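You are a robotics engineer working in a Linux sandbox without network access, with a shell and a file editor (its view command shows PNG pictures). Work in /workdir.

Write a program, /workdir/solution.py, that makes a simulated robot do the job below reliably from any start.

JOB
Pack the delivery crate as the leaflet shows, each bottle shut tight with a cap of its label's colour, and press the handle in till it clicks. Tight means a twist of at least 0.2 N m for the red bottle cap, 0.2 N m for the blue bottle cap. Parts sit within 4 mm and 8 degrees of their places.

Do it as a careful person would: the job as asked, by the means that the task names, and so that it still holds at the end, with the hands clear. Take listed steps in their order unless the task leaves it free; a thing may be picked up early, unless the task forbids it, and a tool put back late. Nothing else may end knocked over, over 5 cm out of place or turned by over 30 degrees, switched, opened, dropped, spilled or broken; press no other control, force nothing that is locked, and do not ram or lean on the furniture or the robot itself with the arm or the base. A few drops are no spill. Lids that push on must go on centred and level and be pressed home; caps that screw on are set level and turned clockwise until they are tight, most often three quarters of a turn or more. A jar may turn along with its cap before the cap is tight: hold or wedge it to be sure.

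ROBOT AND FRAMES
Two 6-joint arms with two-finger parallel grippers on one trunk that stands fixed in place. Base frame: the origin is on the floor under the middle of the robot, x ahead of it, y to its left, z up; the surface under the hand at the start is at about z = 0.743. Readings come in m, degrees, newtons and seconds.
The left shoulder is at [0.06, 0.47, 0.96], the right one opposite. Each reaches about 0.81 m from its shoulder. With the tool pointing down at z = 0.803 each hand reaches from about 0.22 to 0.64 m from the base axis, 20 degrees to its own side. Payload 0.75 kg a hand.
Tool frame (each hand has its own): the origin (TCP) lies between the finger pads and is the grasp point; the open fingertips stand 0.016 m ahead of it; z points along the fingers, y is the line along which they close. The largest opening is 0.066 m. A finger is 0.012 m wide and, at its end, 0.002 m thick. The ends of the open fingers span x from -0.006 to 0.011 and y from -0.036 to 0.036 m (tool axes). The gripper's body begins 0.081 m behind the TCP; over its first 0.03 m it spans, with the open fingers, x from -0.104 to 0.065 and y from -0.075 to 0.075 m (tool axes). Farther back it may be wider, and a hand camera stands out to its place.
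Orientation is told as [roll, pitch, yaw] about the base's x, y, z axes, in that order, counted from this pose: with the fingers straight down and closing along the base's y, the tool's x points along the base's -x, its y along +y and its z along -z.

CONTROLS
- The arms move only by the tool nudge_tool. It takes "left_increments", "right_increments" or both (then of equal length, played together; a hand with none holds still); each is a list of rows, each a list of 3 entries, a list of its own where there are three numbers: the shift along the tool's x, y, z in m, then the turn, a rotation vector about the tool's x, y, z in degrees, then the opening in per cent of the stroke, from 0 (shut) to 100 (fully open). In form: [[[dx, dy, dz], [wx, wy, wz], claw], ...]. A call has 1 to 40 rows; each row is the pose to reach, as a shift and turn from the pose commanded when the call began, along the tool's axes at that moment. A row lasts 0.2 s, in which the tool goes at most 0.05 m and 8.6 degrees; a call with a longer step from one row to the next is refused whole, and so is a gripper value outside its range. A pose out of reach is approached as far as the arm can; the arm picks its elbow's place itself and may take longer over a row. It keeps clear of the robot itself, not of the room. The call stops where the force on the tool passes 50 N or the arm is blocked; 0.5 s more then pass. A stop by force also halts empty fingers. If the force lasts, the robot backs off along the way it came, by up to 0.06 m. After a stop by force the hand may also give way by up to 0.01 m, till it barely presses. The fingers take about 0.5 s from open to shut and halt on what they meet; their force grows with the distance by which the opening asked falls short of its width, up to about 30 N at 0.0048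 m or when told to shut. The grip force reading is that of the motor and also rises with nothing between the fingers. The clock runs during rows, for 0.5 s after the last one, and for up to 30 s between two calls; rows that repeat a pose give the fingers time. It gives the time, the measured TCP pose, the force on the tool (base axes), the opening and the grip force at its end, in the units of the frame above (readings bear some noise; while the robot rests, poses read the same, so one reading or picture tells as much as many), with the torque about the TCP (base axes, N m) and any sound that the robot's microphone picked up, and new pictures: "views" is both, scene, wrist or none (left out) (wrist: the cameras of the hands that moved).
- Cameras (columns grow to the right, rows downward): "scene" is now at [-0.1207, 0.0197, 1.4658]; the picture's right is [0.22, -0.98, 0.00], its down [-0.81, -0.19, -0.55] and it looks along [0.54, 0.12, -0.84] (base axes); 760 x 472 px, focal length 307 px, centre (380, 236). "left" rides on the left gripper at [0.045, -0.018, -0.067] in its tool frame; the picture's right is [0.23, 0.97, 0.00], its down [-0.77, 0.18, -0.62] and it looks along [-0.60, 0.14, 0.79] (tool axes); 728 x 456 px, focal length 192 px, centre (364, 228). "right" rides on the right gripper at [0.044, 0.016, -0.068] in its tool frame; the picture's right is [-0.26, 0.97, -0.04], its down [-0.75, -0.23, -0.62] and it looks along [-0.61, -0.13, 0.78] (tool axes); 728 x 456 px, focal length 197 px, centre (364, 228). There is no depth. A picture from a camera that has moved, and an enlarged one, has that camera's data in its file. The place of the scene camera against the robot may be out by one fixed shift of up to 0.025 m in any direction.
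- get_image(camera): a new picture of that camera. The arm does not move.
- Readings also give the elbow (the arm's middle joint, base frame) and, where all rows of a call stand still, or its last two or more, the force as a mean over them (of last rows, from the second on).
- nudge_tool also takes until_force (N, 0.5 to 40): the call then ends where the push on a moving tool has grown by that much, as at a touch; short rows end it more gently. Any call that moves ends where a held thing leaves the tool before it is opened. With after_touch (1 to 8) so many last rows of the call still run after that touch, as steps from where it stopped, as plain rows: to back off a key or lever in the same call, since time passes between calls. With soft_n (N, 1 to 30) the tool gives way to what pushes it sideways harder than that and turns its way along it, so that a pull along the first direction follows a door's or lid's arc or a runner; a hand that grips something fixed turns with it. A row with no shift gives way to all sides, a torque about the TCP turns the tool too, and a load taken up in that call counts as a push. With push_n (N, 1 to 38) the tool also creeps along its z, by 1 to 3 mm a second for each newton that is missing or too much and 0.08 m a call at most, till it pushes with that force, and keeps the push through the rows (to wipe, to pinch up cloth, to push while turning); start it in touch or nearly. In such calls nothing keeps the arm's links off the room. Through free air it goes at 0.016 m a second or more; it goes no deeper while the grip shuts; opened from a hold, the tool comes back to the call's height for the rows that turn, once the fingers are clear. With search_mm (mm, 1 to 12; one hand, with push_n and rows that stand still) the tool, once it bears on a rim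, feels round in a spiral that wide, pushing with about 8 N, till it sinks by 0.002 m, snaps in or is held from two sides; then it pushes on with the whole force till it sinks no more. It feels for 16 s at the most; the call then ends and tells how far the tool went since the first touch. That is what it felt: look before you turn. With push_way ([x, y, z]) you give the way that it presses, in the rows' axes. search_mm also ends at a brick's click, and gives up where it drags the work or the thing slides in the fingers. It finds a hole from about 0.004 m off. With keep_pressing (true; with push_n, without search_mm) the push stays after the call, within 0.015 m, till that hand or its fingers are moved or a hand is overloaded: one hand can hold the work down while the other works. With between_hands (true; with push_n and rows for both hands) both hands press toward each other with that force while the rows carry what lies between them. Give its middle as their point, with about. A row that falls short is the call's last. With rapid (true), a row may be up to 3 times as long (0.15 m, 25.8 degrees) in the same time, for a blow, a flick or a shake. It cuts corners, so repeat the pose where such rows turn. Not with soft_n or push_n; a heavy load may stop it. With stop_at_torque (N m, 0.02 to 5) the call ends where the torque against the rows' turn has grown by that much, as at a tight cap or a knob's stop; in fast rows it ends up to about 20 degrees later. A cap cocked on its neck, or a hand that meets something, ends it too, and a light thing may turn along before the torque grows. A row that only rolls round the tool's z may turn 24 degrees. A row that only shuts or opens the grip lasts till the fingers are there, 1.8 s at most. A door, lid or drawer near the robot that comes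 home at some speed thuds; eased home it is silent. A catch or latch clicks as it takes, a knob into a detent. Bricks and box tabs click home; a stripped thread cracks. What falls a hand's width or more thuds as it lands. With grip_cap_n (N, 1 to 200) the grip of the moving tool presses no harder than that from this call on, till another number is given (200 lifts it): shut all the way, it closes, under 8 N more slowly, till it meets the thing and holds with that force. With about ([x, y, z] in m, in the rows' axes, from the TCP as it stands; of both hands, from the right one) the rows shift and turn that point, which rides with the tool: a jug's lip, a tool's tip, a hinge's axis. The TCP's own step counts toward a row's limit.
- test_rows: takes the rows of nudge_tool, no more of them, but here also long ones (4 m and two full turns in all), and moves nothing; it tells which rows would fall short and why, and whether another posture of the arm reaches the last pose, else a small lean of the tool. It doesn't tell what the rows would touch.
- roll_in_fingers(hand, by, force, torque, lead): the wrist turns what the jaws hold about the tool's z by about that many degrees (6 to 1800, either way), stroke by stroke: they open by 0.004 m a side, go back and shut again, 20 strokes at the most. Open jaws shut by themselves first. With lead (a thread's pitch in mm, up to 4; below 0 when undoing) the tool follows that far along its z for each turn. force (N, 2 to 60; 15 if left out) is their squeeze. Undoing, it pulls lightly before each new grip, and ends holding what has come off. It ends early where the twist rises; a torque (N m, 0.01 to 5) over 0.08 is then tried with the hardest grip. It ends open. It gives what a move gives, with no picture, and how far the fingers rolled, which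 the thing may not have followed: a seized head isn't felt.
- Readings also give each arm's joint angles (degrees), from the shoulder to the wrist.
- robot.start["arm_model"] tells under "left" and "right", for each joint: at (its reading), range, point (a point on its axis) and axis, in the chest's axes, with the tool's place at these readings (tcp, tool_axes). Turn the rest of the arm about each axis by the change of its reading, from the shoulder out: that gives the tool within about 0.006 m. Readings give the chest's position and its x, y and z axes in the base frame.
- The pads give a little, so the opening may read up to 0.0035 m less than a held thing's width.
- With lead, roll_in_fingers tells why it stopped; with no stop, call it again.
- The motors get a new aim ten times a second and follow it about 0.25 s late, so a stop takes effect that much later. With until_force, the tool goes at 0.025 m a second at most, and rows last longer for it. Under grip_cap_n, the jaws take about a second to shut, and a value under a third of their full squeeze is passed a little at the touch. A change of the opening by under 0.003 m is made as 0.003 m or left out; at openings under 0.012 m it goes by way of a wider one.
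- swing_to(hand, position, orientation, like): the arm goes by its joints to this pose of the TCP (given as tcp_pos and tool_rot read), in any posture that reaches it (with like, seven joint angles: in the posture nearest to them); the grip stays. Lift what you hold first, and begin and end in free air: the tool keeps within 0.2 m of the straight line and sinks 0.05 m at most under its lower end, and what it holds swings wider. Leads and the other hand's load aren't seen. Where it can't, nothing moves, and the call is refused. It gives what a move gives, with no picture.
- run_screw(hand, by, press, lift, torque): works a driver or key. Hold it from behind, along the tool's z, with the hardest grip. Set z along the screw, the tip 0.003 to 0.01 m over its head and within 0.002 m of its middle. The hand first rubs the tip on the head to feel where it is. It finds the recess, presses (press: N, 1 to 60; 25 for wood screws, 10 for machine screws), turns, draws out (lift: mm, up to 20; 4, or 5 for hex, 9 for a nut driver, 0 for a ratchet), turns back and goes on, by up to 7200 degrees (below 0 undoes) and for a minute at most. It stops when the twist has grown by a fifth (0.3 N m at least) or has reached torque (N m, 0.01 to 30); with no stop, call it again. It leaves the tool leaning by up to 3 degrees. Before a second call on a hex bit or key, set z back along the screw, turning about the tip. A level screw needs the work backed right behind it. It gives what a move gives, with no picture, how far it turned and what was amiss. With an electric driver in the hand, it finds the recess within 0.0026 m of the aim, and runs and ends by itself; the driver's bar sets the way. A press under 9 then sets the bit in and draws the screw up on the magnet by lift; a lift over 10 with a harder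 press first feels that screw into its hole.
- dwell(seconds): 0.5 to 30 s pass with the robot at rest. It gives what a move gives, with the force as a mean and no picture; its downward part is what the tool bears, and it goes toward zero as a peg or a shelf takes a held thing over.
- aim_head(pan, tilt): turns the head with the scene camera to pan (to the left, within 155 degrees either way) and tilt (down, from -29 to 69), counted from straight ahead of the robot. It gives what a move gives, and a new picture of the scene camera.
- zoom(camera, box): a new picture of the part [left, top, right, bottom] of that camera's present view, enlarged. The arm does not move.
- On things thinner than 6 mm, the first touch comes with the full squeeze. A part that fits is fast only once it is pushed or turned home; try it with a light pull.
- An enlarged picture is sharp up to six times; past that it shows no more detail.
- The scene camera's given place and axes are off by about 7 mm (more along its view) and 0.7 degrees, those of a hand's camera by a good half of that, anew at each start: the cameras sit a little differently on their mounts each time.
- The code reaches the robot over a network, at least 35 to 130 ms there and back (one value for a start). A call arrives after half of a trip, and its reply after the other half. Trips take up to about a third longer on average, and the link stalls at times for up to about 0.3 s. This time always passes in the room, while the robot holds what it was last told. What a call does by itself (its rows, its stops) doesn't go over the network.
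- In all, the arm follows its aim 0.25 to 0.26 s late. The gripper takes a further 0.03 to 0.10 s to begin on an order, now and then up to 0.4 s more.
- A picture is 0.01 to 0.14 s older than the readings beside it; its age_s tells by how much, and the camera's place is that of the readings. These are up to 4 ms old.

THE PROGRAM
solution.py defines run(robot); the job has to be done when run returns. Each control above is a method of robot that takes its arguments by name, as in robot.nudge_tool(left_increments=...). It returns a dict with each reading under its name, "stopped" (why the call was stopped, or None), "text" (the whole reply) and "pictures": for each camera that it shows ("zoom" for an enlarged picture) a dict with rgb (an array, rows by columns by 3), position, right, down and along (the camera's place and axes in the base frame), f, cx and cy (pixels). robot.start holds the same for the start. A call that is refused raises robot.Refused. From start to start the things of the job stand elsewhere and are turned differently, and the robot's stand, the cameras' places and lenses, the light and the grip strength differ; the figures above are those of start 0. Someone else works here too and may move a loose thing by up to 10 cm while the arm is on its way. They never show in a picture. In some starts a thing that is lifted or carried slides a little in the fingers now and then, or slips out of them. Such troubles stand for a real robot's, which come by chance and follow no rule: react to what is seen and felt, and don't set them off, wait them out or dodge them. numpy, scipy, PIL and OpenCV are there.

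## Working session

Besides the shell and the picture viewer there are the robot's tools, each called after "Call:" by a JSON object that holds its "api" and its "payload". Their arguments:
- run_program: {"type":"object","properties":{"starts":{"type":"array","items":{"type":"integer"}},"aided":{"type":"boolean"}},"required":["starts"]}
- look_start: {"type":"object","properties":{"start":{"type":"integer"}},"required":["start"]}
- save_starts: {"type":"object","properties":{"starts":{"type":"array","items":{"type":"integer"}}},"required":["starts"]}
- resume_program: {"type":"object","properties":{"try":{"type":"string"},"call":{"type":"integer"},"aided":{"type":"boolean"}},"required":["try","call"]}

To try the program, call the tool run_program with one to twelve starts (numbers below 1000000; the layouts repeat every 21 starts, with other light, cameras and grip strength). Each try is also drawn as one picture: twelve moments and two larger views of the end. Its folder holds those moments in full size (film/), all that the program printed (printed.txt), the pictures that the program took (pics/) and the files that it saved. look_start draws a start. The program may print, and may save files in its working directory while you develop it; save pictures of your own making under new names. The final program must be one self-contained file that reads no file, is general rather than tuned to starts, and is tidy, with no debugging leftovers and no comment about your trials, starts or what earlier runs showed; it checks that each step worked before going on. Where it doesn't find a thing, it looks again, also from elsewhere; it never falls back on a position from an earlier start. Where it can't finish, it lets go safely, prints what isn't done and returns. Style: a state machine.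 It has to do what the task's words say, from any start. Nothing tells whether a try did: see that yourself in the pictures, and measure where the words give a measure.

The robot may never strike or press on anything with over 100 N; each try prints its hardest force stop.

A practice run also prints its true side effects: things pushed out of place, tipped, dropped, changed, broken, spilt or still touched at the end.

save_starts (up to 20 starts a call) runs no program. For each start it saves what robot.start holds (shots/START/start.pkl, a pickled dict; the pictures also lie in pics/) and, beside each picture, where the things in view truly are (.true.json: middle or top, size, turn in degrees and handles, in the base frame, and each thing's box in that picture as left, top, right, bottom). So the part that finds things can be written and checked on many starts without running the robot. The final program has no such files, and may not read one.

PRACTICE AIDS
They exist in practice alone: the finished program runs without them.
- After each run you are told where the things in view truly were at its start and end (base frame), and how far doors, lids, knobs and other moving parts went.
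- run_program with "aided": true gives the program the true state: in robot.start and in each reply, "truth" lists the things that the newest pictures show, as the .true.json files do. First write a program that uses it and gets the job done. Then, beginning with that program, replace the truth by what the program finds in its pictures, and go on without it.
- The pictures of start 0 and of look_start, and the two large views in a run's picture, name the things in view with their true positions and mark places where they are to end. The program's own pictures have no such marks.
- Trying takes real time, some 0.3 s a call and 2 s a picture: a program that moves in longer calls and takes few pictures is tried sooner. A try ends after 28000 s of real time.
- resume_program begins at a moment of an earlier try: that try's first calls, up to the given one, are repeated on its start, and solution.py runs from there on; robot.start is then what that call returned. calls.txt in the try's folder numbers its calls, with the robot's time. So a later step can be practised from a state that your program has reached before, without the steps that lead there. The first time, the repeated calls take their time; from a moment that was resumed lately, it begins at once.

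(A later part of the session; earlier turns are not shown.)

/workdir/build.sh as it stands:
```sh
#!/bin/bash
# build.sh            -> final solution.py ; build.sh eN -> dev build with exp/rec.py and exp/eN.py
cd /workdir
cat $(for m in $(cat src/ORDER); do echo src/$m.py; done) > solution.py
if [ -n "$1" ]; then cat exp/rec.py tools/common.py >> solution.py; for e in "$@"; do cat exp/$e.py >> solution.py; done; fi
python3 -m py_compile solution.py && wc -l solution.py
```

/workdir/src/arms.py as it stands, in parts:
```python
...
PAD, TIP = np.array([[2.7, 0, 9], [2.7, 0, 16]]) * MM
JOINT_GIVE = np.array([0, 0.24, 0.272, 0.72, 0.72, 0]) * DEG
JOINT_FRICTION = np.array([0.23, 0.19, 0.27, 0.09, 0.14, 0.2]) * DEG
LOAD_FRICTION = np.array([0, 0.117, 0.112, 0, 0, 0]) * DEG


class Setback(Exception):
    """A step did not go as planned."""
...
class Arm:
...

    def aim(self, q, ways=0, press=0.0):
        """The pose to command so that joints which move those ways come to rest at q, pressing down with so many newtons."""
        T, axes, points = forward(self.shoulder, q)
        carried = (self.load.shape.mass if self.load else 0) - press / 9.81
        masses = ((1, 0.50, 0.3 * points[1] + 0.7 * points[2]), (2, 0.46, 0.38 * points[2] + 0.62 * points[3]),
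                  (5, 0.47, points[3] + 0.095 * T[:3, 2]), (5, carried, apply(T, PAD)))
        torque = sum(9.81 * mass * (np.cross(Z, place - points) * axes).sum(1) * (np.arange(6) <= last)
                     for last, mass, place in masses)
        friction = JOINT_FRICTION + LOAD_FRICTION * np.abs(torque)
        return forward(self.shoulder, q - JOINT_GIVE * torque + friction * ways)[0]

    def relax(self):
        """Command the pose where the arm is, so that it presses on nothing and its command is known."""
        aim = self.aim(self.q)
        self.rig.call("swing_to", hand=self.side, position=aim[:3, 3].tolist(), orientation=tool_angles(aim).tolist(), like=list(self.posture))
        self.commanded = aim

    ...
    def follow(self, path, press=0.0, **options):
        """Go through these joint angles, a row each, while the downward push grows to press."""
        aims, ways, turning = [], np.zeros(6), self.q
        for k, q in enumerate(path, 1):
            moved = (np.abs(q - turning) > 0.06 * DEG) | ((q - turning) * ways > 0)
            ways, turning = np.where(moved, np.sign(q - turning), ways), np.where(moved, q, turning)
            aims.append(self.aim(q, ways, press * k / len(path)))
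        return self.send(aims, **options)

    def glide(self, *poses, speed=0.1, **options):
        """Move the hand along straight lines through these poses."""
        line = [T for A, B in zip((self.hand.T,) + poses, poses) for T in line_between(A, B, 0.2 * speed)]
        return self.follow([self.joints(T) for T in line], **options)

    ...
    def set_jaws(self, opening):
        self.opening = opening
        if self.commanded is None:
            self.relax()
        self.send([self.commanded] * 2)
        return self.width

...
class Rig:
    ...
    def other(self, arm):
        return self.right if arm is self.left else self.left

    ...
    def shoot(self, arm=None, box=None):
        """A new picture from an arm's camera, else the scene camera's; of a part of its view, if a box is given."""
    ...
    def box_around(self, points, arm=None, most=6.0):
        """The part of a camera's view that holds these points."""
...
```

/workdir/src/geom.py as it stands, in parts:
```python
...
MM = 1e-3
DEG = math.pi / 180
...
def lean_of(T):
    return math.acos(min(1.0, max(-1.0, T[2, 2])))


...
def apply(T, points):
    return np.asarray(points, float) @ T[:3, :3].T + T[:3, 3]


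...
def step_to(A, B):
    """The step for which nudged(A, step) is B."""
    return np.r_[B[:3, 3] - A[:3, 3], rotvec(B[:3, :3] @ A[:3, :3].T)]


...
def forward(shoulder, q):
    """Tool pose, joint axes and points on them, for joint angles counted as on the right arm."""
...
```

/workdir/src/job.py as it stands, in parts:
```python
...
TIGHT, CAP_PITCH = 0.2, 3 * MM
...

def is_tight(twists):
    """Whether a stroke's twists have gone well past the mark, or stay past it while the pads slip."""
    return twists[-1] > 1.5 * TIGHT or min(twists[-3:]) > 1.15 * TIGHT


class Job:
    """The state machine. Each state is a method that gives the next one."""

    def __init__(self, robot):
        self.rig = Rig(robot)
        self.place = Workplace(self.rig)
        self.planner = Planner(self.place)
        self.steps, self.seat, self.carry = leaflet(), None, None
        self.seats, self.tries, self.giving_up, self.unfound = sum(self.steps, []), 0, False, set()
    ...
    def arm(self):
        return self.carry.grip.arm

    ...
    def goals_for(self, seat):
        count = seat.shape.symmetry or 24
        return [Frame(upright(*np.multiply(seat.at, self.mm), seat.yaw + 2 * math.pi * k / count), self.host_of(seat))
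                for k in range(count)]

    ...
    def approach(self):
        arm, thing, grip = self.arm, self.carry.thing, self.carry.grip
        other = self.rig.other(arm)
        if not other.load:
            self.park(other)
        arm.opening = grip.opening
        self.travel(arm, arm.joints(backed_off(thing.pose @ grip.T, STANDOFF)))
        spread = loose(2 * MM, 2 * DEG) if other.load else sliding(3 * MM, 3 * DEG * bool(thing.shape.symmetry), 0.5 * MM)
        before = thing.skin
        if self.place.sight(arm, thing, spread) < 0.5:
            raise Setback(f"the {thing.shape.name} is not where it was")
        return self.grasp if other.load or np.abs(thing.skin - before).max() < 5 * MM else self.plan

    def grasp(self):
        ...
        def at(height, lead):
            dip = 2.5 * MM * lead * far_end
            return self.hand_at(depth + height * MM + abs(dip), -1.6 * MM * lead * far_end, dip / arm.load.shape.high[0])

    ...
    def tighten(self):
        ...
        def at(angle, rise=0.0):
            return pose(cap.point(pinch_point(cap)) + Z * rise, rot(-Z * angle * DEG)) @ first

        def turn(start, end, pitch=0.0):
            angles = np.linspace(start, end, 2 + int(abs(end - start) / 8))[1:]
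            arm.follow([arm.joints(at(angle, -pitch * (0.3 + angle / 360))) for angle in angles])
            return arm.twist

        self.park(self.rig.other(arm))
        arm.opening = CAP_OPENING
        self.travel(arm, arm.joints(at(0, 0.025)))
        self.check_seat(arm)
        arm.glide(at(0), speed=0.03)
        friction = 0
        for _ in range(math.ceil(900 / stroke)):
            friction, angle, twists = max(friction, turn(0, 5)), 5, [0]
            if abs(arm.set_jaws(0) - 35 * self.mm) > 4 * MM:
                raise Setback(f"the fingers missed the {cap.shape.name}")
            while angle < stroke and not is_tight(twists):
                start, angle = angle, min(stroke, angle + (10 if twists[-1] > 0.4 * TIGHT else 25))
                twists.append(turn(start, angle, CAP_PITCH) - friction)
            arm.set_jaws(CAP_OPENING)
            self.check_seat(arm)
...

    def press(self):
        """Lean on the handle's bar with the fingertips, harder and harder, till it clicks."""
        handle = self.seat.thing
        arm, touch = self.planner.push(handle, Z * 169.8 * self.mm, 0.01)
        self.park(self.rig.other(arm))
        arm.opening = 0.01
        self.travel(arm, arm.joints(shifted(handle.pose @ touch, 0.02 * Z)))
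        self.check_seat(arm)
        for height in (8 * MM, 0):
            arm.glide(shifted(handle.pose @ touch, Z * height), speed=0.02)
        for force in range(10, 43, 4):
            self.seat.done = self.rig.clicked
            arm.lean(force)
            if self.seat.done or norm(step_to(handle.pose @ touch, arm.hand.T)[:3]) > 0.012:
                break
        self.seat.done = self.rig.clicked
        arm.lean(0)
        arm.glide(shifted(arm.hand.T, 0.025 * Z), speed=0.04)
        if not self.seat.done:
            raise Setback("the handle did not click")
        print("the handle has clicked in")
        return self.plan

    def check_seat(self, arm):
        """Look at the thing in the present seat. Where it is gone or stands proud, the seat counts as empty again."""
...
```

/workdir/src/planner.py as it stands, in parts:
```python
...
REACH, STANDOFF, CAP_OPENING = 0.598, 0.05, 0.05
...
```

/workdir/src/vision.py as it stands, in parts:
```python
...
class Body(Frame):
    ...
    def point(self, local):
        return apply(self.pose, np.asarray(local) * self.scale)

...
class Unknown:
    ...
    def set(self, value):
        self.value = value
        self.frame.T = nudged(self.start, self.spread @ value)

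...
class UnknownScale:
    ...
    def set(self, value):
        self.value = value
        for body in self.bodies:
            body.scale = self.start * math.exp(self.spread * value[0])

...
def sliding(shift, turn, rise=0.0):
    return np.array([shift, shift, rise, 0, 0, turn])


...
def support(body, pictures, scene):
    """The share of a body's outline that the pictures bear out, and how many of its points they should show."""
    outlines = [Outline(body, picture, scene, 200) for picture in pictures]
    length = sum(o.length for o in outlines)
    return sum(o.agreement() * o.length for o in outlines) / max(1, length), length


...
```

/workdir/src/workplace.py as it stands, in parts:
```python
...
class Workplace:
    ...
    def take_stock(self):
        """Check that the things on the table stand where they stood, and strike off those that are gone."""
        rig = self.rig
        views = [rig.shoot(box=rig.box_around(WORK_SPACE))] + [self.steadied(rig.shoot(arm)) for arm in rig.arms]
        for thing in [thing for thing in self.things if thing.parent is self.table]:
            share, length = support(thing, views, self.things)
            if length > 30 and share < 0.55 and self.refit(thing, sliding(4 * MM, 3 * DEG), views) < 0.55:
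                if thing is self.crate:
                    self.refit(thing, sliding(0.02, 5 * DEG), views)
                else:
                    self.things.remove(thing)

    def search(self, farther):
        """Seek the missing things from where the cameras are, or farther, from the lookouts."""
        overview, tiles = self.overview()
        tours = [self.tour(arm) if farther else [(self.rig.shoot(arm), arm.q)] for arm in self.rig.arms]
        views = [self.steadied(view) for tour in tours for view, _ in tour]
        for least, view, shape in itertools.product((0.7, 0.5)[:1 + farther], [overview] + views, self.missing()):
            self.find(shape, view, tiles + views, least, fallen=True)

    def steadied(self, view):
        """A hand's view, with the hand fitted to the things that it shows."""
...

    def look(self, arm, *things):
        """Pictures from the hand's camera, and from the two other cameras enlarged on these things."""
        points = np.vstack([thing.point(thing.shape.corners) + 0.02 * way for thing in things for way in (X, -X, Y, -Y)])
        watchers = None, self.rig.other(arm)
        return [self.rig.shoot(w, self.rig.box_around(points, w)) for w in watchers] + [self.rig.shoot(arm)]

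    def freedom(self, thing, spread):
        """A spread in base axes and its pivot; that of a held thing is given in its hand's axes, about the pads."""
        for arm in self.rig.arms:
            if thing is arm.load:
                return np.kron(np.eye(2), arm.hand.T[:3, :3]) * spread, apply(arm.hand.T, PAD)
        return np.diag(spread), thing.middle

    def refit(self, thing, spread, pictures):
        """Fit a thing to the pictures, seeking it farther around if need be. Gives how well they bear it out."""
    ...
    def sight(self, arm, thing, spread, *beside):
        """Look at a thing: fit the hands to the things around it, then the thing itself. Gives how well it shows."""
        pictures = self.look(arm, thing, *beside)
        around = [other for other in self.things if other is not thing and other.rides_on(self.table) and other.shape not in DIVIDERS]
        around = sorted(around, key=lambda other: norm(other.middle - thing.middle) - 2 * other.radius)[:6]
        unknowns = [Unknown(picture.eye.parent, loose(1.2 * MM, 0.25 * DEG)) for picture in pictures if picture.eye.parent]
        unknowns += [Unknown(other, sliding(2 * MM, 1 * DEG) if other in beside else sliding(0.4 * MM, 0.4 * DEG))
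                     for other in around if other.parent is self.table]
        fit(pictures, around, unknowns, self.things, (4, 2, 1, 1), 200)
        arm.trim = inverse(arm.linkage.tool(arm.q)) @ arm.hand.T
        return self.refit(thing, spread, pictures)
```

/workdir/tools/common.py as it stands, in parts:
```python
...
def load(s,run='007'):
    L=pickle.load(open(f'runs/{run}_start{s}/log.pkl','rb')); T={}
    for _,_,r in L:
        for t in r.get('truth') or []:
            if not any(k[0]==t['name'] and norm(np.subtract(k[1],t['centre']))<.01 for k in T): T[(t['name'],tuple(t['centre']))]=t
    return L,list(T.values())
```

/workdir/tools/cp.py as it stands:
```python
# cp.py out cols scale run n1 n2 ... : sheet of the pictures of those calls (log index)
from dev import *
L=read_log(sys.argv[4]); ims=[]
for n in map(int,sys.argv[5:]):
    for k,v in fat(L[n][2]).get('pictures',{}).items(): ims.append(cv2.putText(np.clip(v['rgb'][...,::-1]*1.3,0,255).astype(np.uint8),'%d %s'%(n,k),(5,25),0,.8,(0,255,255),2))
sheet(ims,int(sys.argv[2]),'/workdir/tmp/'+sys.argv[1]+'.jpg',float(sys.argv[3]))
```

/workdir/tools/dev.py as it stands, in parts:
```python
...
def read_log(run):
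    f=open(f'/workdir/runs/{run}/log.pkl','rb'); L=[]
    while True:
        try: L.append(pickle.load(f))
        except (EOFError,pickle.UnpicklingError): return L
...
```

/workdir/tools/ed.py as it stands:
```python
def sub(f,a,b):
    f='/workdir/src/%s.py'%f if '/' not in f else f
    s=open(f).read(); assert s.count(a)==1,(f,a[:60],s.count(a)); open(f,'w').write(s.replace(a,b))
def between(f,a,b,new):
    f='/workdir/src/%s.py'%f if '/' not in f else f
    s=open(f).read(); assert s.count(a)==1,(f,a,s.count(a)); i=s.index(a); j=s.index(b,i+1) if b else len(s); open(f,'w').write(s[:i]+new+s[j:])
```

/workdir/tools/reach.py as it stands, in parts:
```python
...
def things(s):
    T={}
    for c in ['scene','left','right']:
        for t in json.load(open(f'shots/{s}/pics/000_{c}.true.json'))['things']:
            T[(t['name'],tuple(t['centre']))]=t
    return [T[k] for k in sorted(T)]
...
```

View /workdir/tmp/f2.jpg

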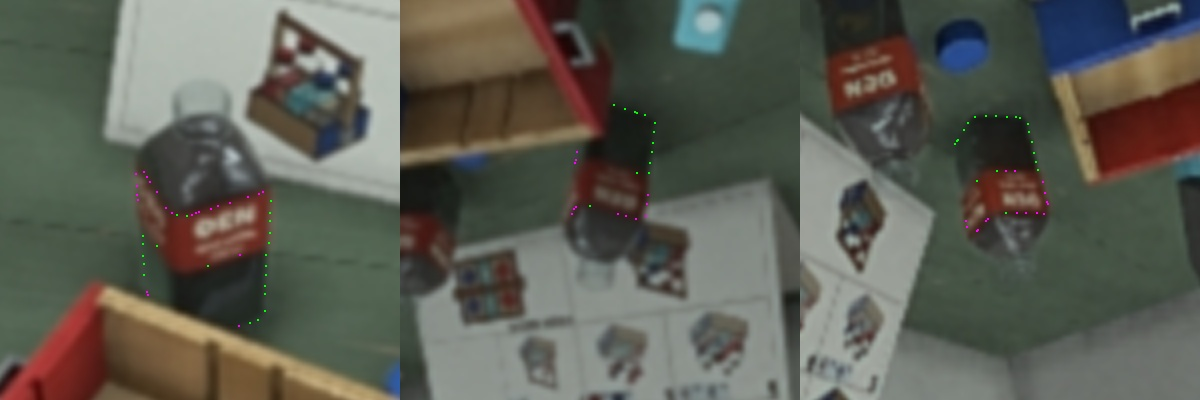

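```bash
cd /workdir; PYTHONPATH=tools python3 - <<'EOF'
from ed import *
A='src/arms.py'
between(A,'    def aim(self, q, ways=0, press=0.0):','    def relax(self):','''    def torques(self, q, press=0.0):
        """What the joints bear at q, while the hand presses down with so many newtons."""
        T, axes, points = forward(self.shoulder, q)
        carried = (self.load.shape.mass * self.load.scale ** 3 if self.load else 0) - press / 9.81
        masses = ((1, 0.50, 0.3 * points[1] + 0.7 * points[2]), (2, 0.46, 0.38 * points[2] + 0.62 * points[3]),
                  (5, 0.47, points[3] + 0.095 * T[:3, 2]), (5, carried, apply(T, PAD)))
        return sum(9.81 * mass * (np.cross(Z, place - points) * axes).sum(1) * (np.arange(6) <= last)
                   for last, mass, place in masses)

    def aim(self, q, ways=0, press=0.0):
        """The pose to command so that joints which move those ways come to rest at q."""
        torque = self.torques(q, press)
        friction = JOINT_FRICTION + LOAD_FRICTION * np.abs(torque)
        return forward(self.shoulder, q - JOINT_GIVE * torque + friction * ways)[0]

    def paced(self, path):
        """The path with more rows where the shoulder lifts near its limit, as it stalls there in haste."""
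        for a, b in zip([self.q] + path, path):
            stride = max(0.5, 1.5 * (SHOULDER_TORQUE - self.torques(a)[1])) * DEG
            yield from np.linspace(a, b, 1 + max(1, math.ceil((a[1] - b[1]) / stride)))[1:]

''')
sub(A,'''        aims, ways, turning = [], np.zeros(6), self.q
''','''        aims, ways, turning, path = [], np.zeros(6), self.q, list(self.paced(path))
''')
sub(A,'''LOAD_FRICTION = np.array([0, 0.117, 0.112, 0, 0, 0]) * DEG
''','''LOAD_FRICTION = np.array([0, 0.117, 0.112, 0, 0, 0]) * DEG
SHOULDER_TORQUE = 8.2
''')
W='src/workplace.py'
between(W,'''            share, length = support(thing, views, self.things)
            if length > 30 and share < 0.55''','    def search(self, farther):','''            share, length = support(thing, views, self.things)
            if length > 20 and share < 0.55:
                closer = [self.close_up(None, thing)] + views[1:]
                if thing is self.crate:
                    self.track_crate(closer)
                elif self.refit(thing, sliding(4 * MM, 5 * DEG), closer) < 0.4 and support(thing, closer, self.things)[1] > 30:
                    self.things.remove(thing)

    def track_crate(self, pictures):
        """Follow the crate if it has been pushed or turned."""
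        for spread in (sliding(5 * MM, 4 * DEG), sliding(0.02, 8 * DEG)):
            share, length = support(self.crate, pictures, self.things)
            if length > 100 and share < 0.5:
                self.refit(self.crate, spread, pictures)

''')
between(W,'    def look(self, arm, *things):','    def freedom(','''    def close_up(self, watcher, *things):
        points = np.vstack([thing.point(thing.shape.corners) + 0.02 * way for thing in things for way in (X, -X, Y, -Y)])
        return self.rig.shoot(watcher, self.rig.box_around(points, watcher))

    def look(self, arm, *things):
        """Pictures from the two other cameras, enlarged on these things, and from the hand's own."""
        return [self.close_up(watcher, *things) for watcher in (None, self.rig.other(arm))] + [self.rig.shoot(arm)]

''')
sub(W,'''        pictures = self.look(arm, thing, *beside)
''','''        pictures = self.look(arm, thing, *beside)
        if beside:
            self.track_crate(pictures[:2])
''')
J='src/job.py'
between(J,'def is_tight(twists):','class Job:','''def is_stiff(twists):
    """Whether a stroke's twists stay past the mark, as when the pads slip or the crate turns along."""
    return min(twists[-3:]) > 1.15 * TIGHT


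''')
between(J,'''        friction = 0
        for _ in range(math.ceil(900 / stroke)):''','    def press(self):','''        beyond_doubt = TIGHT * (1.6 + 1.6 * abs(math.tan(lean_of(first))))
        friction = turned = stiff_strokes = 0
        while turned < 900:
            friction, angle, twists, crate = max(friction, turn(0, 5)), 5, [0], self.place.crate.pose
            if abs(arm.set_jaws(0) - 35 * self.mm) > 4 * MM:
                raise Setback(f"the fingers missed the {cap.shape.name}")
            while angle < stroke and twists[-1] < beyond_doubt and not is_stiff(twists):
                step = min(stroke - angle, 5 if twists[-1] > 0.75 * TIGHT else 10 if turned > 340 or sunk() > 2.8 * MM else 30)
                twists.append(turn(angle, angle + step, CAP_PITCH) - friction)
                angle, turned = angle + step, turned + step
            arm.set_jaws(CAP_OPENING)
            self.check_seat(arm)
            stiff_strokes = is_stiff(twists) * (stiff_strokes + 1 + (step_to(crate, self.place.crate.pose)[5] < -3 * DEG))
            if twists[-1] >= beyond_doubt or stiff_strokes > 1:
                arm.glide(at(angle, 0.025), speed=0.05)
                if sunk() < 1.2 * MM and turned < 250:
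                    raise Setback(f"the {cap.shape.name} binds before it is down")
                print(f"the {cap.shape.name} is tight at {max(twists):.2f} N m")
                self.seat.done = True
                return self.plan
            friction = max(friction, -turn(angle, 0))
        raise Setback(f"the {cap.shape.name} does not get tight")

''')
sub(J,'''            return arm.twist

''','''            return arm.twist

        def sunk():
            return self.goals_for(self.seat)[0].T[2, 3] - cap.T[2, 3]

''')
sub(J,'''        if self.place.sight(arm, thing, spread) < 0.5:
            raise''','''        if self.place.sight(arm, thing, spread) < 0.5:
            if not other.load:
                self.place.things.remove(thing)
            raise''')
EOF
cat tools/ed.py; grep -n "def relax" -B3 src/arms.py | head; ./build.sh trace e11; rm -rf runs/026_start[024]/pics runs/016*/pics runs/02[3-5]*/pics
```

```text
def sub(f,a,b):
    f='/workdir/src/%s.py'%f if '/' not in f else f
    s=open(f).read(); assert s.count(a)==1,(f,a[:60],s.count(a)); open(f,'w').write(s.replace(a,b))
def between(f,a,b,new):
    f='/workdir/src/%s.py'%f if '/' not in f else f
    s=open(f).read(); assert s.count(a)==1,(f,a,s.count(a)); i=s.index(a); j=s.index(b,i+1) if b else len(s); open(f,'w').write(s[:i]+new+s[j:])
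100-            stride = max(0.5, 1.5 * (SHOULDER_TORQUE - self.torques(a)[1])) * DEG
101-            yield from np.linspace(a, b, 1 + max(1, math.ceil((a[1] - b[1]) / stride)))[1:]
102-
103:    def relax(self):
2198 solution.py
```

Call:
{"api": "run_program", "payload": {"starts": [5,6,7,8,9,10,11,12], "aided": true}}

```text
start 5: the program ran to its end; ended at 1025 s after 958 calls; force stops 0; side effects: none; picture: runs/030_start5/film.png
truly, at the start (base frame, m): long divider middle [0.379, 0.267, 0.764], turned 85.0 degrees; short divider middle [0.337, 0.271, 0.764], turned 85.0 degrees; ice pack middle [0.59, 0.318, 0.782], turned -164.0 degrees; short divider middle [0.314, 0.27, 0.764], turned 88.0 degrees; ice pack middle [0.564, -0.221, 0.782], turned -56.0 degrees; black coffee bottle middle [0.585, 0.203, 0.804], turned 44.0 degrees; black coffee bottle middle [0.534, -0.327, 0.804], turned -178.0 degrees; milk coffee bottle middle [0.566, -0.117, 0.804], turned -174.0 degrees; milk coffee bottle middle [0.573, 0.016, 0.804], turned -156.0 degrees; red bottle cap middle [0.314, 0.109, 0.741], turned -34.0 degrees; red bottle cap middle [0.313, -0.03, 0.741], turned 25.0 degrees; blue bottle cap middle [0.488, 0.183, 0.741], turned 7.0 degrees; blue bottle cap middle [0.28, 0.155, 0.741], turned -165.0 degrees; carrying handle middle [0.326, -0.205, 0.742], turned -95.0 degrees; delivery crate middle [0.439, 0.031, 0.767], turned -95.0 degrees; slotted stand middle [0.337, 0.271, 0.742], turned -95.0 degrees
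truly, at the end (base frame, m): short divider middle [0.44, 0.048, 0.769], turned -6.0 degrees; ice pack middle [0.47, 0.027, 0.793], turned -96.0 degrees; short divider middle [0.437, 0.013, 0.769], turned 173.0 degrees; ice pack middle [0.406, 0.034, 0.793], turned -96.0 degrees; black coffee bottle middle [0.477, 0.077, 0.815], turned -8.0 degrees; black coffee bottle middle [0.412, 0.084, 0.815], turned 171.0 degrees; milk coffee bottle middle [0.466, -0.023, 0.815], turned 172.0 degrees; milk coffee bottle middle [0.401, -0.016, 0.815], turned 170.0 degrees; red bottle cap middle [0.477, 0.077, 0.881], turned -151.0 degrees; red bottle cap middle [0.412, 0.084, 0.881], turned -35.0 degrees; blue bottle cap middle [0.401, -0.016, 0.881], turned -23.0 degrees; blue bottle cap middle [0.466, -0.023, 0.881], turned -31.0 degrees; carrying handle middle [0.439, 0.031, 0.851], turned 83.0 degrees; red drip filter middle [0.39, -0.404, 0.762], turned -72.0 degrees; blue drip filter middle [0.232, -0.365, 0.762], turned -120.0 degrees; slotted stand middle [0.334, 0.272, 0.742], turned -94.0 degrees
the blue cap is tight at 0.70 N m
the red cap is tight at 0.60 N m
the blue cap is tight at 0.66 N m
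the red cap is tight at 0.75 N m
the handle has clicked in
the crate is packed

start 6: the program ran to its end; ended at 898 s after 780 calls; force stops 0; side effects: none; picture: runs/030_start6/film.png
truly, at the start (base frame, m): long divider middle [0.387, 0.356, 0.771], turned 93.0 degrees; short divider middle [0.328, 0.36, 0.776], turned 86.0 degrees; ice pack middle [0.493, 0.32, 0.793], turned 40.0 degrees; short divider middle [0.29, 0.363, 0.776], turned 86.0 degrees; ice pack middle [0.325, 0.065, 0.793], turned 100.0 degrees; black coffee bottle middle [0.437, 0.485, 0.813], turned 156.0 degrees; black coffee bottle middle [0.512, -0.068, 0.813], turned -90.0 degrees; milk coffee bottle middle [0.606, -0.104, 0.813], turned -138.0 degrees; milk coffee bottle middle [0.572, 0.047, 0.813], turned -161.0 degrees; red bottle cap middle [0.62, 0.227, 0.755], turned -71.0 degrees; red bottle cap middle [0.329, 0.019, 0.755], turned -78.0 degrees; blue bottle cap middle [0.291, 0.195, 0.755], turned 73.0 degrees; blue bottle cap middle [0.318, 0.119, 0.755], turned -116.0 degrees; carrying handle middle [0.325, -0.13, 0.756], turned -92.0 degrees; delivery crate middle [0.462, 0.162, 0.778], turned -55.0 degrees; slotted stand middle [0.328, 0.36, 0.756], turned -94.0 degrees
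truly, at the end (base frame, m): short divider middle [0.473, 0.147, 0.78], turned -144.0 degrees; ice pack middle [0.488, 0.178, 0.802], turned 126.0 degrees; ice pack middle [0.44, 0.143, 0.802], turned 126.0 degrees; black coffee bottle middle [0.46, 0.217, 0.822], turned 126.0 degrees; black coffee bottle middle [0.392, 0.164, 0.848], turned -144.0 degrees; milk coffee bottle middle [0.468, 0.105, 0.822], turned -144.0 degrees; milk coffee bottle middle [0.515, 0.141, 0.822], turned -144.0 degrees; red bottle cap middle [0.62, 0.227, 0.755], turned -71.0 degrees; red bottle cap middle [0.329, 0.019, 0.755], turned -78.0 degrees; blue bottle cap middle [0.291, 0.195, 0.755], turned 73.0 degrees; blue bottle cap middle [0.318, 0.119, 0.755], turned -116.0 degrees; carrying handle middle [0.325, -0.13, 0.756], turned -92.0 degrees; blue drip filter middle [0.275, -0.32, 0.778], turned -106.0 degrees; red drip filter middle [0.397, -0.295, 0.778], turned -104.0 degrees; gold filter lid middle [0.288, -0.437, 0.761], turned -126.0 degrees; slotted stand middle [0.323, 0.362, 0.756], turned -93.0 degrees
grasp: the left arm was stopped: stopped in row 3 (left hand): the held thing left the tool; the commanded pose is now the measured one
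enter: the left arm was stopped: stopped in row 3 (left hand): the held thing left the tool; the commanded pose is now the measured one
search: the red bottle is not in sight
search: the red bottle is not in sight
search: the red bottle is not in sight
search: the red bottle is not in sight
not done: red bottle, red cap, red cap, blue cap, blue cap, handle

start 7: the program ran to its end; ended at 1094 s after 1034 calls; force stops 0; side effects: none; picture: runs/030_start7/film.png
truly, at the start (base frame, m): long divider middle [0.375, 0.288, 0.772], turned -99.0 degrees; short divider middle [0.351, 0.283, 0.772], turned 79.0 degrees; ice pack middle [0.437, 0.152, 0.788], turned 104.0 degrees; short divider middle [0.313, 0.291, 0.772], turned 79.0 degrees; ice pack middle [0.615, 0.309, 0.788], turned -143.0 degrees; black coffee bottle middle [0.457, 0.308, 0.809], turned 104.0 degrees; black coffee bottle middle [0.575, 0.169, 0.809], turned 83.0 degrees; milk coffee bottle middle [0.641, -0.048, 0.809], turned 21.0 degrees; milk coffee bottle middle [0.659, -0.216, 0.809], turned 43.0 degrees; red bottle cap middle [0.294, 0.01, 0.75], turned -155.0 degrees; red bottle cap middle [0.26, -0.192, 0.75], turned 136.0 degrees; blue bottle cap middle [0.304, -0.081, 0.75], turned -134.0 degrees; blue bottle cap middle [0.355, 0.036, 0.75], turned 76.0 degrees; carrying handle middle [0.452, -0.262, 0.751], turned -86.0 degrees; delivery crate middle [0.475, -0.01, 0.774], turned -108.0 degrees; slotted stand middle [0.351, 0.283, 0.751], turned -101.0 degrees
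truly, at the end (base frame, m): ice pack middle [0.45, -0.002, 0.798], turned 70.0 degrees; ice pack middle [0.507, -0.022, 0.798], turned -110.0 degrees; black coffee bottle middle [0.466, 0.043, 0.819], turned 67.0 degrees; black coffee bottle middle [0.523, 0.022, 0.819], turned 68.0 degrees; milk coffee bottle middle [0.434, -0.046, 0.819], turned -20.0 degrees; milk coffee bottle middle [0.49, -0.066, 0.819], turned 69.0 degrees; red bottle cap middle [0.523, 0.022, 0.88], turned 136.0 degrees; red bottle cap middle [0.466, 0.043, 0.88], turned -173.0 degrees; blue bottle cap middle [0.49, -0.066, 0.88], turned 111.0 degrees; blue bottle cap middle [0.434, -0.046, 0.88], turned -53.0 degrees; carrying handle middle [0.478, -0.011, 0.852], turned 70.0 degrees; red drip filter middle [0.364, -0.452, 0.772], turned -56.0 degrees; blue drip filter middle [0.257, -0.403, 0.772], turned -106.0 degrees; gold filter lid middle [0.269, -0.506, 0.756], turned -87.0 degrees; slotted stand middle [0.35, 0.284, 0.751], turned -101.0 degrees; blue filter lid middle [0.384, -0.54, 0.756], turned -62.0 degrees
the red cap is tight at 0.76 N m
the red cap is tight at 0.71 N m
the blue cap is tight at 0.61 N m
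the blue cap is tight at 0.80 N m
the handle has clicked in
the crate is packed

start 8: the program ran to its end; ended at 1308 s after 1162 calls; force stops 0; side effects: none; picture: runs/030_start8/film.png
truly, at the start (base frame, m): long divider middle [0.474, 0.322, 0.766], turned -110.0 degrees; short divider middle [0.435, 0.336, 0.766], turned 70.0 degrees; ice pack middle [0.686, 0.198, 0.784], turned -112.0 degrees; short divider middle [0.396, 0.35, 0.766], turned -110.0 degrees; ice pack middle [0.651, 0.297, 0.784], turned 4.0 degrees; black coffee bottle middle [0.655, -0.054, 0.806], turned 112.0 degrees; black coffee bottle middle [0.546, -0.164, 0.806], turned -92.0 degrees; milk coffee bottle middle [0.632, 0.035, 0.806], turned -133.0 degrees; milk coffee bottle middle [0.325, -0.023, 0.806], turned -104.0 degrees; red bottle cap middle [0.63, 0.152, 0.743], turned 143.0 degrees; red bottle cap middle [0.368, 0.163, 0.743], turned -96.0 degrees; blue bottle cap middle [0.283, -0.087, 0.743], turned -35.0 degrees; blue bottle cap middle [0.373, 0.074, 0.743], turned -50.0 degrees; carrying handle middle [0.391, -0.19, 0.744], turned -103.0 degrees; delivery crate middle [0.496, 0.079, 0.768], turned -97.0 degrees; slotted stand middle [0.435, 0.336, 0.744], turned -110.0 degrees
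truly, at the end (base frame, m): 
bring: the right arm has no free way
the blue cap is tight at 0.80 N m
the blue cap is tight at 0.64 N m
the red cap is tight at 0.80 N m
the red cap is tight at 0.73 N m
grasp: the fingers missed the handle
grasp: the fingers missed the handle
grasp: the fingers missed the handle
grasp: the fingers missed the handle
grasp: the fingers missed the handle
grasp: the fingers missed the handle
not done: handle

start 9: the program ran to its end; ended at 1073 s after 1021 calls; force stops 0; side effects: none; picture: runs/030_start9/film.png
truly, at the start (base frame, m): long divider middle [0.508, 0.28, 0.779], turned 110.0 degrees; short divider middle [0.486, 0.264, 0.779], turned 110.0 degrees; ice pack middle [0.616, -0.28, 0.796], turned 140.0 degrees; short divider middle [0.43, 0.252, 0.779], turned 110.0 degrees; ice pack middle [0.677, 0.131, 0.796], turned 12.0 degrees; black coffee bottle middle [0.633, 0.331, 0.818], turned -135.0 degrees; black coffee bottle middle [0.544, -0.205, 0.818], turned 70.0 degrees; milk coffee bottle middle [0.638, -0.018, 0.818], turned 159.0 degrees; milk coffee bottle middle [0.508, -0.352, 0.818], turned -94.0 degrees; red bottle cap middle [0.598, -0.133, 0.755], turned -120.0 degrees; red bottle cap middle [0.338, 0.014, 0.755], turned -139.0 degrees; blue bottle cap middle [0.326, -0.109, 0.755], turned 119.0 degrees; blue bottle cap middle [0.341, 0.094, 0.755], turned -101.0 degrees; carrying handle middle [0.377, -0.265, 0.757], turned -95.0 degrees; slotted stand middle [0.469, 0.266, 0.757], turned -70.0 degrees; delivery crate middle [0.494, 0.051, 0.781], turned -113.0 degrees
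truly, at the end (base frame, m): ice pack middle [0.527, 0.037, 0.806], turned -116.0 degrees; ice pack middle [0.468, 0.065, 0.806], turned 64.0 degrees; black coffee bottle middle [0.548, 0.082, 0.828], turned 153.0 degrees; black coffee bottle middle [0.49, 0.11, 0.828], turned 154.0 degrees; milk coffee bottle middle [0.447, 0.021, 0.828], turned 151.0 degrees; milk coffee bottle middle [0.505, -0.007, 0.828], turned -117.0 degrees; red bottle cap middle [0.49, 0.11, 0.893], turned 157.0 degrees; red bottle cap middle [0.548, 0.082, 0.893], turned 166.0 degrees; blue bottle cap middle [0.505, -0.007, 0.893], turned -48.0 degrees; blue bottle cap middle [0.447, 0.021, 0.893], turned -120.0 degrees; carrying handle middle [0.497, 0.051, 0.864], turned 64.0 degrees; blue drip filter middle [0.281, -0.432, 0.775], turned -113.0 degrees; red drip filter middle [0.409, -0.444, 0.775], turned -96.0 degrees; gold filter lid middle [0.289, -0.523, 0.761], turned -60.0 degrees; blue filter lid middle [0.411, -0.57, 0.761], turned -74.0 degrees; gold drip filter middle [0.545, -0.447, 0.775], turned -53.0 degrees
the blue cap is tight at 0.67 N m
the red cap is tight at 0.50 N m
the blue cap is tight at 1.11 N m
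the red cap is tight at 0.34 N m
the handle has clicked in
the crate is packed

start 10: the program ran to its end; ended at 1267 s after 1218 calls; force stops 0; side effects: none; picture: runs/030_start10/film.png
truly, at the start (base frame, m): long divider middle [0.411, 0.226, 0.764], turned 107.0 degrees; short divider middle [0.371, 0.214, 0.764], turned 107.0 degrees; ice pack middle [0.539, -0.299, 0.782], turned 54.0 degrees; short divider middle [0.331, 0.202, 0.764], turned 107.0 degrees; ice pack middle [0.66, -0.049, 0.782], turned -20.0 degrees; black coffee bottle middle [0.679, 0.199, 0.804], turned 3.0 degrees; black coffee bottle middle [0.655, -0.159, 0.804], turned -79.0 degrees; milk coffee bottle middle [0.656, -0.295, 0.804], turned 8.0 degrees; milk coffee bottle middle [0.527, 0.284, 0.804], turned -117.0 degrees; red bottle cap middle [0.517, 0.175, 0.74], turned -153.0 degrees; red bottle cap middle [0.324, 0.03, 0.74], turned -179.0 degrees; blue bottle cap middle [0.369, -0.098, 0.74], turned -91.0 degrees; blue bottle cap middle [0.51, -0.133, 0.74], turned 111.0 degrees; carrying handle middle [0.392, -0.264, 0.742], turned -85.0 degrees; slotted stand middle [0.371, 0.214, 0.742], turned -73.0 degrees; delivery crate middle [0.527, 0.017, 0.766], turned -117.0 degrees
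truly, at the end (base frame, m): ice pack middle [0.552, 0.005, 0.792], turned 59.0 degrees; ice pack middle [0.498, 0.038, 0.792], turned -121.0 degrees; black coffee bottle middle [0.524, 0.081, 0.814], turned -35.0 degrees; black coffee bottle middle [0.579, 0.047, 0.814], turned 57.0 degrees; milk coffee bottle middle [0.527, -0.038, 0.814], turned 57.0 degrees; milk coffee bottle middle [0.471, -0.004, 0.814], turned 145.0 degrees; red bottle cap middle [0.524, 0.081, 0.88], turned 74.0 degrees; red bottle cap middle [0.579, 0.047, 0.88], turned -27.0 degrees; blue bottle cap middle [0.527, -0.038, 0.88], turned 151.0 degrees; blue bottle cap middle [0.471, -0.004, 0.88], turned -97.0 degrees; carrying handle middle [0.525, 0.021, 0.85], turned 58.0 degrees; blue drip filter middle [0.337, -0.426, 0.76], turned -92.0 degrees; red drip filter middle [0.442, -0.43, 0.76], turned -92.0 degrees; gold filter lid middle [0.295, -0.542, 0.746], turned -145.0 degrees; blue filter lid middle [0.467, -0.524, 0.746], turned -129.0 degrees; slotted stand middle [0.37, 0.214, 0.742], turned -73.0 degrees
the red cap is tight at 0.68 N m
the blue cap is tight at 0.64 N m
the blue cap is tight at 0.60 N m
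the red cap is tight at 0.57 N m
bring: the right arm was stopped: stopped in row 7 (right hand): the held thing left the tool; the commanded pose is now the measured one
the handle has clicked in
the crate is packed

start 11: the program ran to its end; ended at 1317 s after 1307 calls; force stops 0; side effects: none; picture: runs/030_start11/film.png
truly, at the start (base frame, m): long divider middle [0.47, 0.171, 0.765], turned 28.0 degrees; short divider middle [0.452, 0.205, 0.765], turned 28.0 degrees; ice pack middle [0.595, 0.249, 0.781], turned 85.0 degrees; short divider middle [0.434, 0.24, 0.765], turned 28.0 degrees; ice pack middle [0.311, 0.005, 0.781], turned -17.0 degrees; black coffee bottle middle [0.489, -0.36, 0.802], turned -3.0 degrees; black coffee bottle middle [0.633, 0.38, 0.802], turned 111.0 degrees; milk coffee bottle middle [0.67, -0.048, 0.802], turned -117.0 degrees; milk coffee bottle middle [0.542, -0.245, 0.802], turned -110.0 degrees; red bottle cap middle [0.359, -0.007, 0.743], turned 35.0 degrees; red bottle cap middle [0.332, -0.078, 0.743], turned 19.0 degrees; blue bottle cap middle [0.542, 0.337, 0.743], turned 168.0 degrees; blue bottle cap middle [0.595, -0.173, 0.743], turned -141.0 degrees; carrying handle middle [0.379, -0.235, 0.744], turned -99.0 degrees; delivery crate middle [0.512, 0.013, 0.767], turned -82.0 degrees; slotted stand middle [0.452, 0.205, 0.744], turned -152.0 degrees
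truly, at the end (base frame, m): long divider middle [0.539, 0.048, 0.768], turned -158.0 degrees; ice pack middle [0.527, 0.076, 0.791], turned 22.0 degrees; ice pack middle [0.551, 0.02, 0.791], turned 23.0 degrees; black coffee bottle middle [0.571, 0.094, 0.811], turned 19.0 degrees; black coffee bottle middle [0.594, 0.038, 0.811], turned 21.0 degrees; milk coffee bottle middle [0.485, 0.059, 0.811], turned 109.0 degrees; milk coffee bottle middle [0.508, 0.003, 0.811], turned -159.0 degrees; red bottle cap middle [0.594, 0.038, 0.873], turned -62.0 degrees; red bottle cap middle [0.571, 0.094, 0.873], turned -132.0 degrees; blue bottle cap middle [0.485, 0.059, 0.873], turned 9.0 degrees; blue bottle cap middle [0.508, 0.003, 0.873], turned 47.0 degrees; carrying handle middle [0.539, 0.049, 0.845], turned 22.0 degrees; blue drip filter middle [0.285, -0.408, 0.767], turned -128.0 degrees; red drip filter middle [0.398, -0.415, 0.767], turned -71.0 degrees; blue filter lid middle [0.372, -0.516, 0.749], turned -106.0 degrees; gold filter lid middle [0.297, -0.553, 0.749], turned -83.0 degrees
approach: the short divider is not where it was
tighten: the blue cap does not sit in its place
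release: the blue cap does not sit in its place
the blue cap is tight at 0.46 N m
the red cap is tight at 0.38 N m
approach: the red cap is not where it was
the red cap is tight at 0.41 N m
the blue cap is tight at 0.37 N m
the handle has clicked in
the crate is packed

start 12: the program ran to its end; ended at 897 s after 699 calls; force stops 0; side effects: none; picture: runs/030_start12/film.png
truly, at the start (base frame, m): long divider middle [0.374, 0.38, 0.776], turned 111.0 degrees; short divider middle [0.356, 0.368, 0.776], turned 114.0 degrees; ice pack middle [0.632, 0.024, 0.791], turned 63.0 degrees; short divider middle [0.323, 0.353, 0.776], turned 114.0 degrees; ice pack middle [0.475, 0.329, 0.791], turned -61.0 degrees; black coffee bottle middle [0.703, 0.23, 0.811], turned -156.0 degrees; black coffee bottle middle [0.367, 0.205, 0.811], turned 56.0 degrees; milk coffee bottle middle [0.544, 0.431, 0.811], turned -170.0 degrees; milk coffee bottle middle [0.659, -0.115, 0.811], turned -73.0 degrees; red bottle cap middle [0.447, -0.029, 0.755], turned 130.0 degrees; red bottle cap middle [0.404, 0.053, 0.755], turned -4.0 degrees; blue bottle cap middle [0.684, 0.096, 0.755], turned -81.0 degrees; blue bottle cap middle [0.367, 0.002, 0.755], turned -71.0 degrees; carrying handle middle [0.468, -0.17, 0.756], turned -83.0 degrees; delivery crate middle [0.53, 0.194, 0.778], turned -116.0 degrees; slotted stand middle [0.356, 0.368, 0.756], turned -66.0 degrees
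truly, at the end (base frame, m): long divider middle [0.53, 0.194, 0.779], turned 64.0 degrees; short divider middle [0.523, 0.179, 0.779], turned 154.0 degrees; ice pack middle [0.505, 0.206, 0.801], turned 64.0 degrees; ice pack middle [0.556, 0.181, 0.801], turned -116.0 degrees; black coffee bottle middle [0.703, 0.23, 0.811], turned -156.0 degrees; black coffee bottle middle [0.576, 0.221, 0.82], turned 64.0 degrees; milk coffee bottle middle [0.537, 0.14, 0.82], turned 154.0 degrees; milk coffee bottle middle [0.406, 0.14, 0.81], turned 1.0 degrees; red bottle cap middle [0.447, -0.029, 0.755], turned 130.0 degrees; red bottle cap middle [0.404, 0.053, 0.755], turned -4.0 degrees; blue bottle cap middle [0.684, 0.096, 0.755], turned -81.0 degrees; blue bottle cap middle [0.367, 0.002, 0.755], turned -71.0 degrees; carrying handle middle [0.468, -0.17, 0.756], turned -83.0 degrees; slotted stand middle [0.353, 0.367, 0.756], turned -66.0 degrees; blue drip filter middle [0.449, -0.32, 0.775], turned -83.0 degrees; gold filter lid middle [0.455, -0.417, 0.761], turned -114.0 degrees
bring: the left arm was stopped: stopped in row 4 (left hand): the held thing left the tool; the commanded pose is now the measured one
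search: the blue bottle is not in sight
search: the blue bottle is not in sight
search: the blue bottle is not in sight
search: the blue bottle is not in sight
search: the blue bottle is not in sight
not done: red bottle, blue bottle, red cap, red cap, blue cap, blue cap, handle
```

```bash
cd /workdir; cat > tools/ev.sh <<'EOF'
#!/bin/bash
# ev.sh run-prefix : important events
for d in $(ls -dv /workdir/runs/$1*); do echo "== ${d##*/}: $(grep '!!' $d/trace.txt | grep -v 'SETBACK the .* arm was stopped' | sed -E 's/^([-0-9]+ )*([0-9]+) !!/\2/; s/stopped in row ([0-9]+) \((.).* hand\): the (held thing left|arm was blocked).*/\3 r\1/; s/\.0//g; s/SETBACK the/SB/; s/ is not in sight/ unseen/' | tr '\n' '|' | tr -s ' ')"; done
EOF
chmod +x tools/ev.sh; tools/ev.sh 030
```

```text
== 030_start5: 58 shifted SD [3.8 -0.3 0]|202 gone RB [579 198 807]|211 found RB [582 203 807] lean 0 |938 snap |958 end 1924s cpu 136s 330 MB undone 0|
== 030_start6: 422 held thing left r3|423 stopped (left hand): the held thing left the tool; the commanded pose is now the measured one|481 found RB [510 -71 814] lean 0 |559 held thing left r3|618 SB red bottle unseen|672 SB red bottle unseen|726 SB red bottle unseen|780 SB red bottle unseen|780 end 1474s cpu 207s 270 MB undone 6|
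== 030_start7: 996 snap |1034 end 2037s cpu 144s 295 MB undone 0|
== 030_start8: 346 shifted RB [3.7 -1.4 0]|476 SB right arm has no free way|1004 SB fingers missed the handle|1045 SB fingers missed the handle|1074 SB fingers missed the handle|1088 SB fingers missed the handle|1116 SB fingers missed the handle|1146 SB fingers missed the handle|1162 end 2233s cpu 185s 331 MB undone 1|
== 030_start9: 1001 snap |1021 end 1932s cpu 133s 269 MB undone 0|
== 030_start10: 1117 held thing left r7|1133 found H [384 -204 744] lean 90 |1178 snap |1218 end 2299s cpu 150s 268 MB undone 0|
== 030_start11: 171 SB short divider is not where it was|186 found SD [438 236 765] lean 0 |646 SB blue cap does not sit in its place|654 shifted IP [2.2 3.7 0]|654 shifted IP [2.9 -1.5 0]|654 shifted BB [-1.7 3.2 0]|654 shifted RB [6.3 4.3 0]|654 shifted RB [6.9 -0.9 0]|654 shifted SD [4.1 1.4 0]|691 SB blue cap does not sit in its place|699 shifted C [8.9 6.7 0]|699 shifted IP [9 10 0]|699 shifted IP [8.6 3.3 0]|699 shifted BB [3.6 3.7 0]|699 shifted BB [3.9 10.2 0]|699 shifted RB [14.2 9.7 0]|699 shifted RB [13.7 3.1 0]|699 shifted BC [2.7 4.3 0]|699 shifted LD [8.8 6.7 0]|699 shifted SD [7 6.8 0]|699 shifted SD [10.7 6.6 0]|920 SB red cap is not where it was|934 found RC [425 -58 744] lean 0 |1287 snap |1307 end 2485s cpu 183s 266 MB undone 0|
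== 030_start12: 424 held thing left r4|483 SB blue bottle unseen|537 SB blue bottle unseen|591 SB blue bottle unseen|645 SB blue bottle unseen|699 SB blue bottle unseen|699 end 1398s cpu 192s 282 MB undone 7|
```

```bash
cd /workdir/tools; cat > tt.py <<'EOF'
# tt.py run name from to : changes in the truth of things with that name
from dev import *
L=read_log(sys.argv[1]); seen=set()
for n,(c,k,r) in enumerate(L[:int(sys.argv[4])]):
    x=[(*np.round(np.array(t['centre'])*1000).astype(int).tolist(),int(t['yaw']),t['tilt']) for t in r.get('truth') or [] if sys.argv[2] in t['name']]
    new=[a for a in x if all(max(abs(p-q) for p,q in zip(a,b))>1 for b in seen)]; seen|=set(new)
    if new and n>=int(sys.argv[3]): print(n,*new,end=' | ')
print()
EOF
python3 tt.py 030_start12 milk 400 440; python3 tt.py 030_start6 black 415 570; awk '$1>=410 && $1<=430' ../runs/030_start12/trace.txt; awk '$1>=413 && $1<=428 || $1>=550 && $1<=566' ../runs/030_start6/trace.txt;  python3 cp.py f3 3 0.6 030_start12 421 423 431 432; python3 cp.py f4 3 0.6 030_start6 566 567 568; cd ../tmp; python3 -c "
import cv2,numpy as np
a,b=cv2.imread('f3.jpg'),cv2.imread('f4.jpg'); a[283:,456:]=b[:283,:912]; cv2.imwrite('f5.jpg',a)"
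```

```text
400 (360, 152, 811, -8, 0) | 418 (363, 151, 811, -9, 1) | 419 (365, 149, 836, -9, 1) | 424 (406, 140, 810, 1, 40) | 
492 (514, -75, 815, -85, 5) | 493 (513, -72, 826, -86, 5) | 498 (495, -27, 951, -93, 6) | 499 (408, 181, 885, -144, 2) | 504 (409, 183, 879, -144, 1) | 505 (410, 184, 876, -143, 1) | 506 (411, 183, 875, -143, 3) | 511 (411, 183, 888, -141, 4) | 516 (412, 186, 880, -143, 2) | 517 (411, 185, 878, -144, 2) | 528 (412, 183, 882, -144, 1) | 535 (410, 183, 887, -139, 5) | 559 (392, 164, 848, -144, 40) | 
410 APPROACH left BB cost 0.4 open 64 tilt 10 10 (48, -30.8, 10)
416 fit 0.89 ok 
416 GRASP
418 shut 24.0
423 fit 0.92 ok BB[-0.5 -2.8 0.1 -0.1 -0.3 -2.1] 
423 BRING
424 !! stopped in row 4 (left hand): the held thing left the tool; the commanded pose is now the measured one
424 !! SETBACK the left arm was stopped: stopped in row 4 (left hand): the held thing left the tool; the commanded pose is now the measured one
424 RECOVER
426 shut 0
429 PLAN
414 APPROACH left RB cost 2.1 open 53 tilt 40 40 (-48, -30.8, 10)
419 fit 0.84 ok 
419 GRASP
421 shut 25.2
422 !! stopped in row 3 (left hand): the held thing left the tool; the commanded pose is now the measured one
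422 !! SETBACK the left arm was stopped: stopped in row 3 (left hand): the held thing left the tool; the commanded pose is now the measured one
422 RECOVER
423 !! stopped (left hand): the held thing left the tool; the commanded pose is now the measured one
424 shut 0
426 move err [-1.6 2.7 -12.0 1.0 0.8 0] F [6 -7 -1] w 12.0
427 PLAN
551 fit 0.87 ok RB[-1.0 4.1 1.7 3.5 1.2 5.3] off [-5.7 2.7 65.0 3.5 2.7 5.0]
552 move off [-5.5 2.1 57.3 0.3 1.6 0.3] F [-4 1 -4] w 24.4
553 move off [-6.1 0.5 53.1 0.2 1.4 0.2] F [2 0 -1] w 24.4
554 move off [0.5 -1.1 52.4 -1.1 0 1.3] F [-1 2 15] w 24.4
558 fit 0.63 ok RB[-2.5 -3.5 -2.3 -2.6 0.5 -4.1] off [-1.8 -4.9 50.2 -3.8 0.5 -2.8]
559 !! stopped in row 3 (left hand): the held thing left the tool; the commanded pose is now the measured one
559 !! SETBACK the left arm was stopped: stopped in row 3 (left hand): the held thing left the tool; the commanded pose is now the measured one
559 RECOVER
561 shut 0
564 PLAN
```

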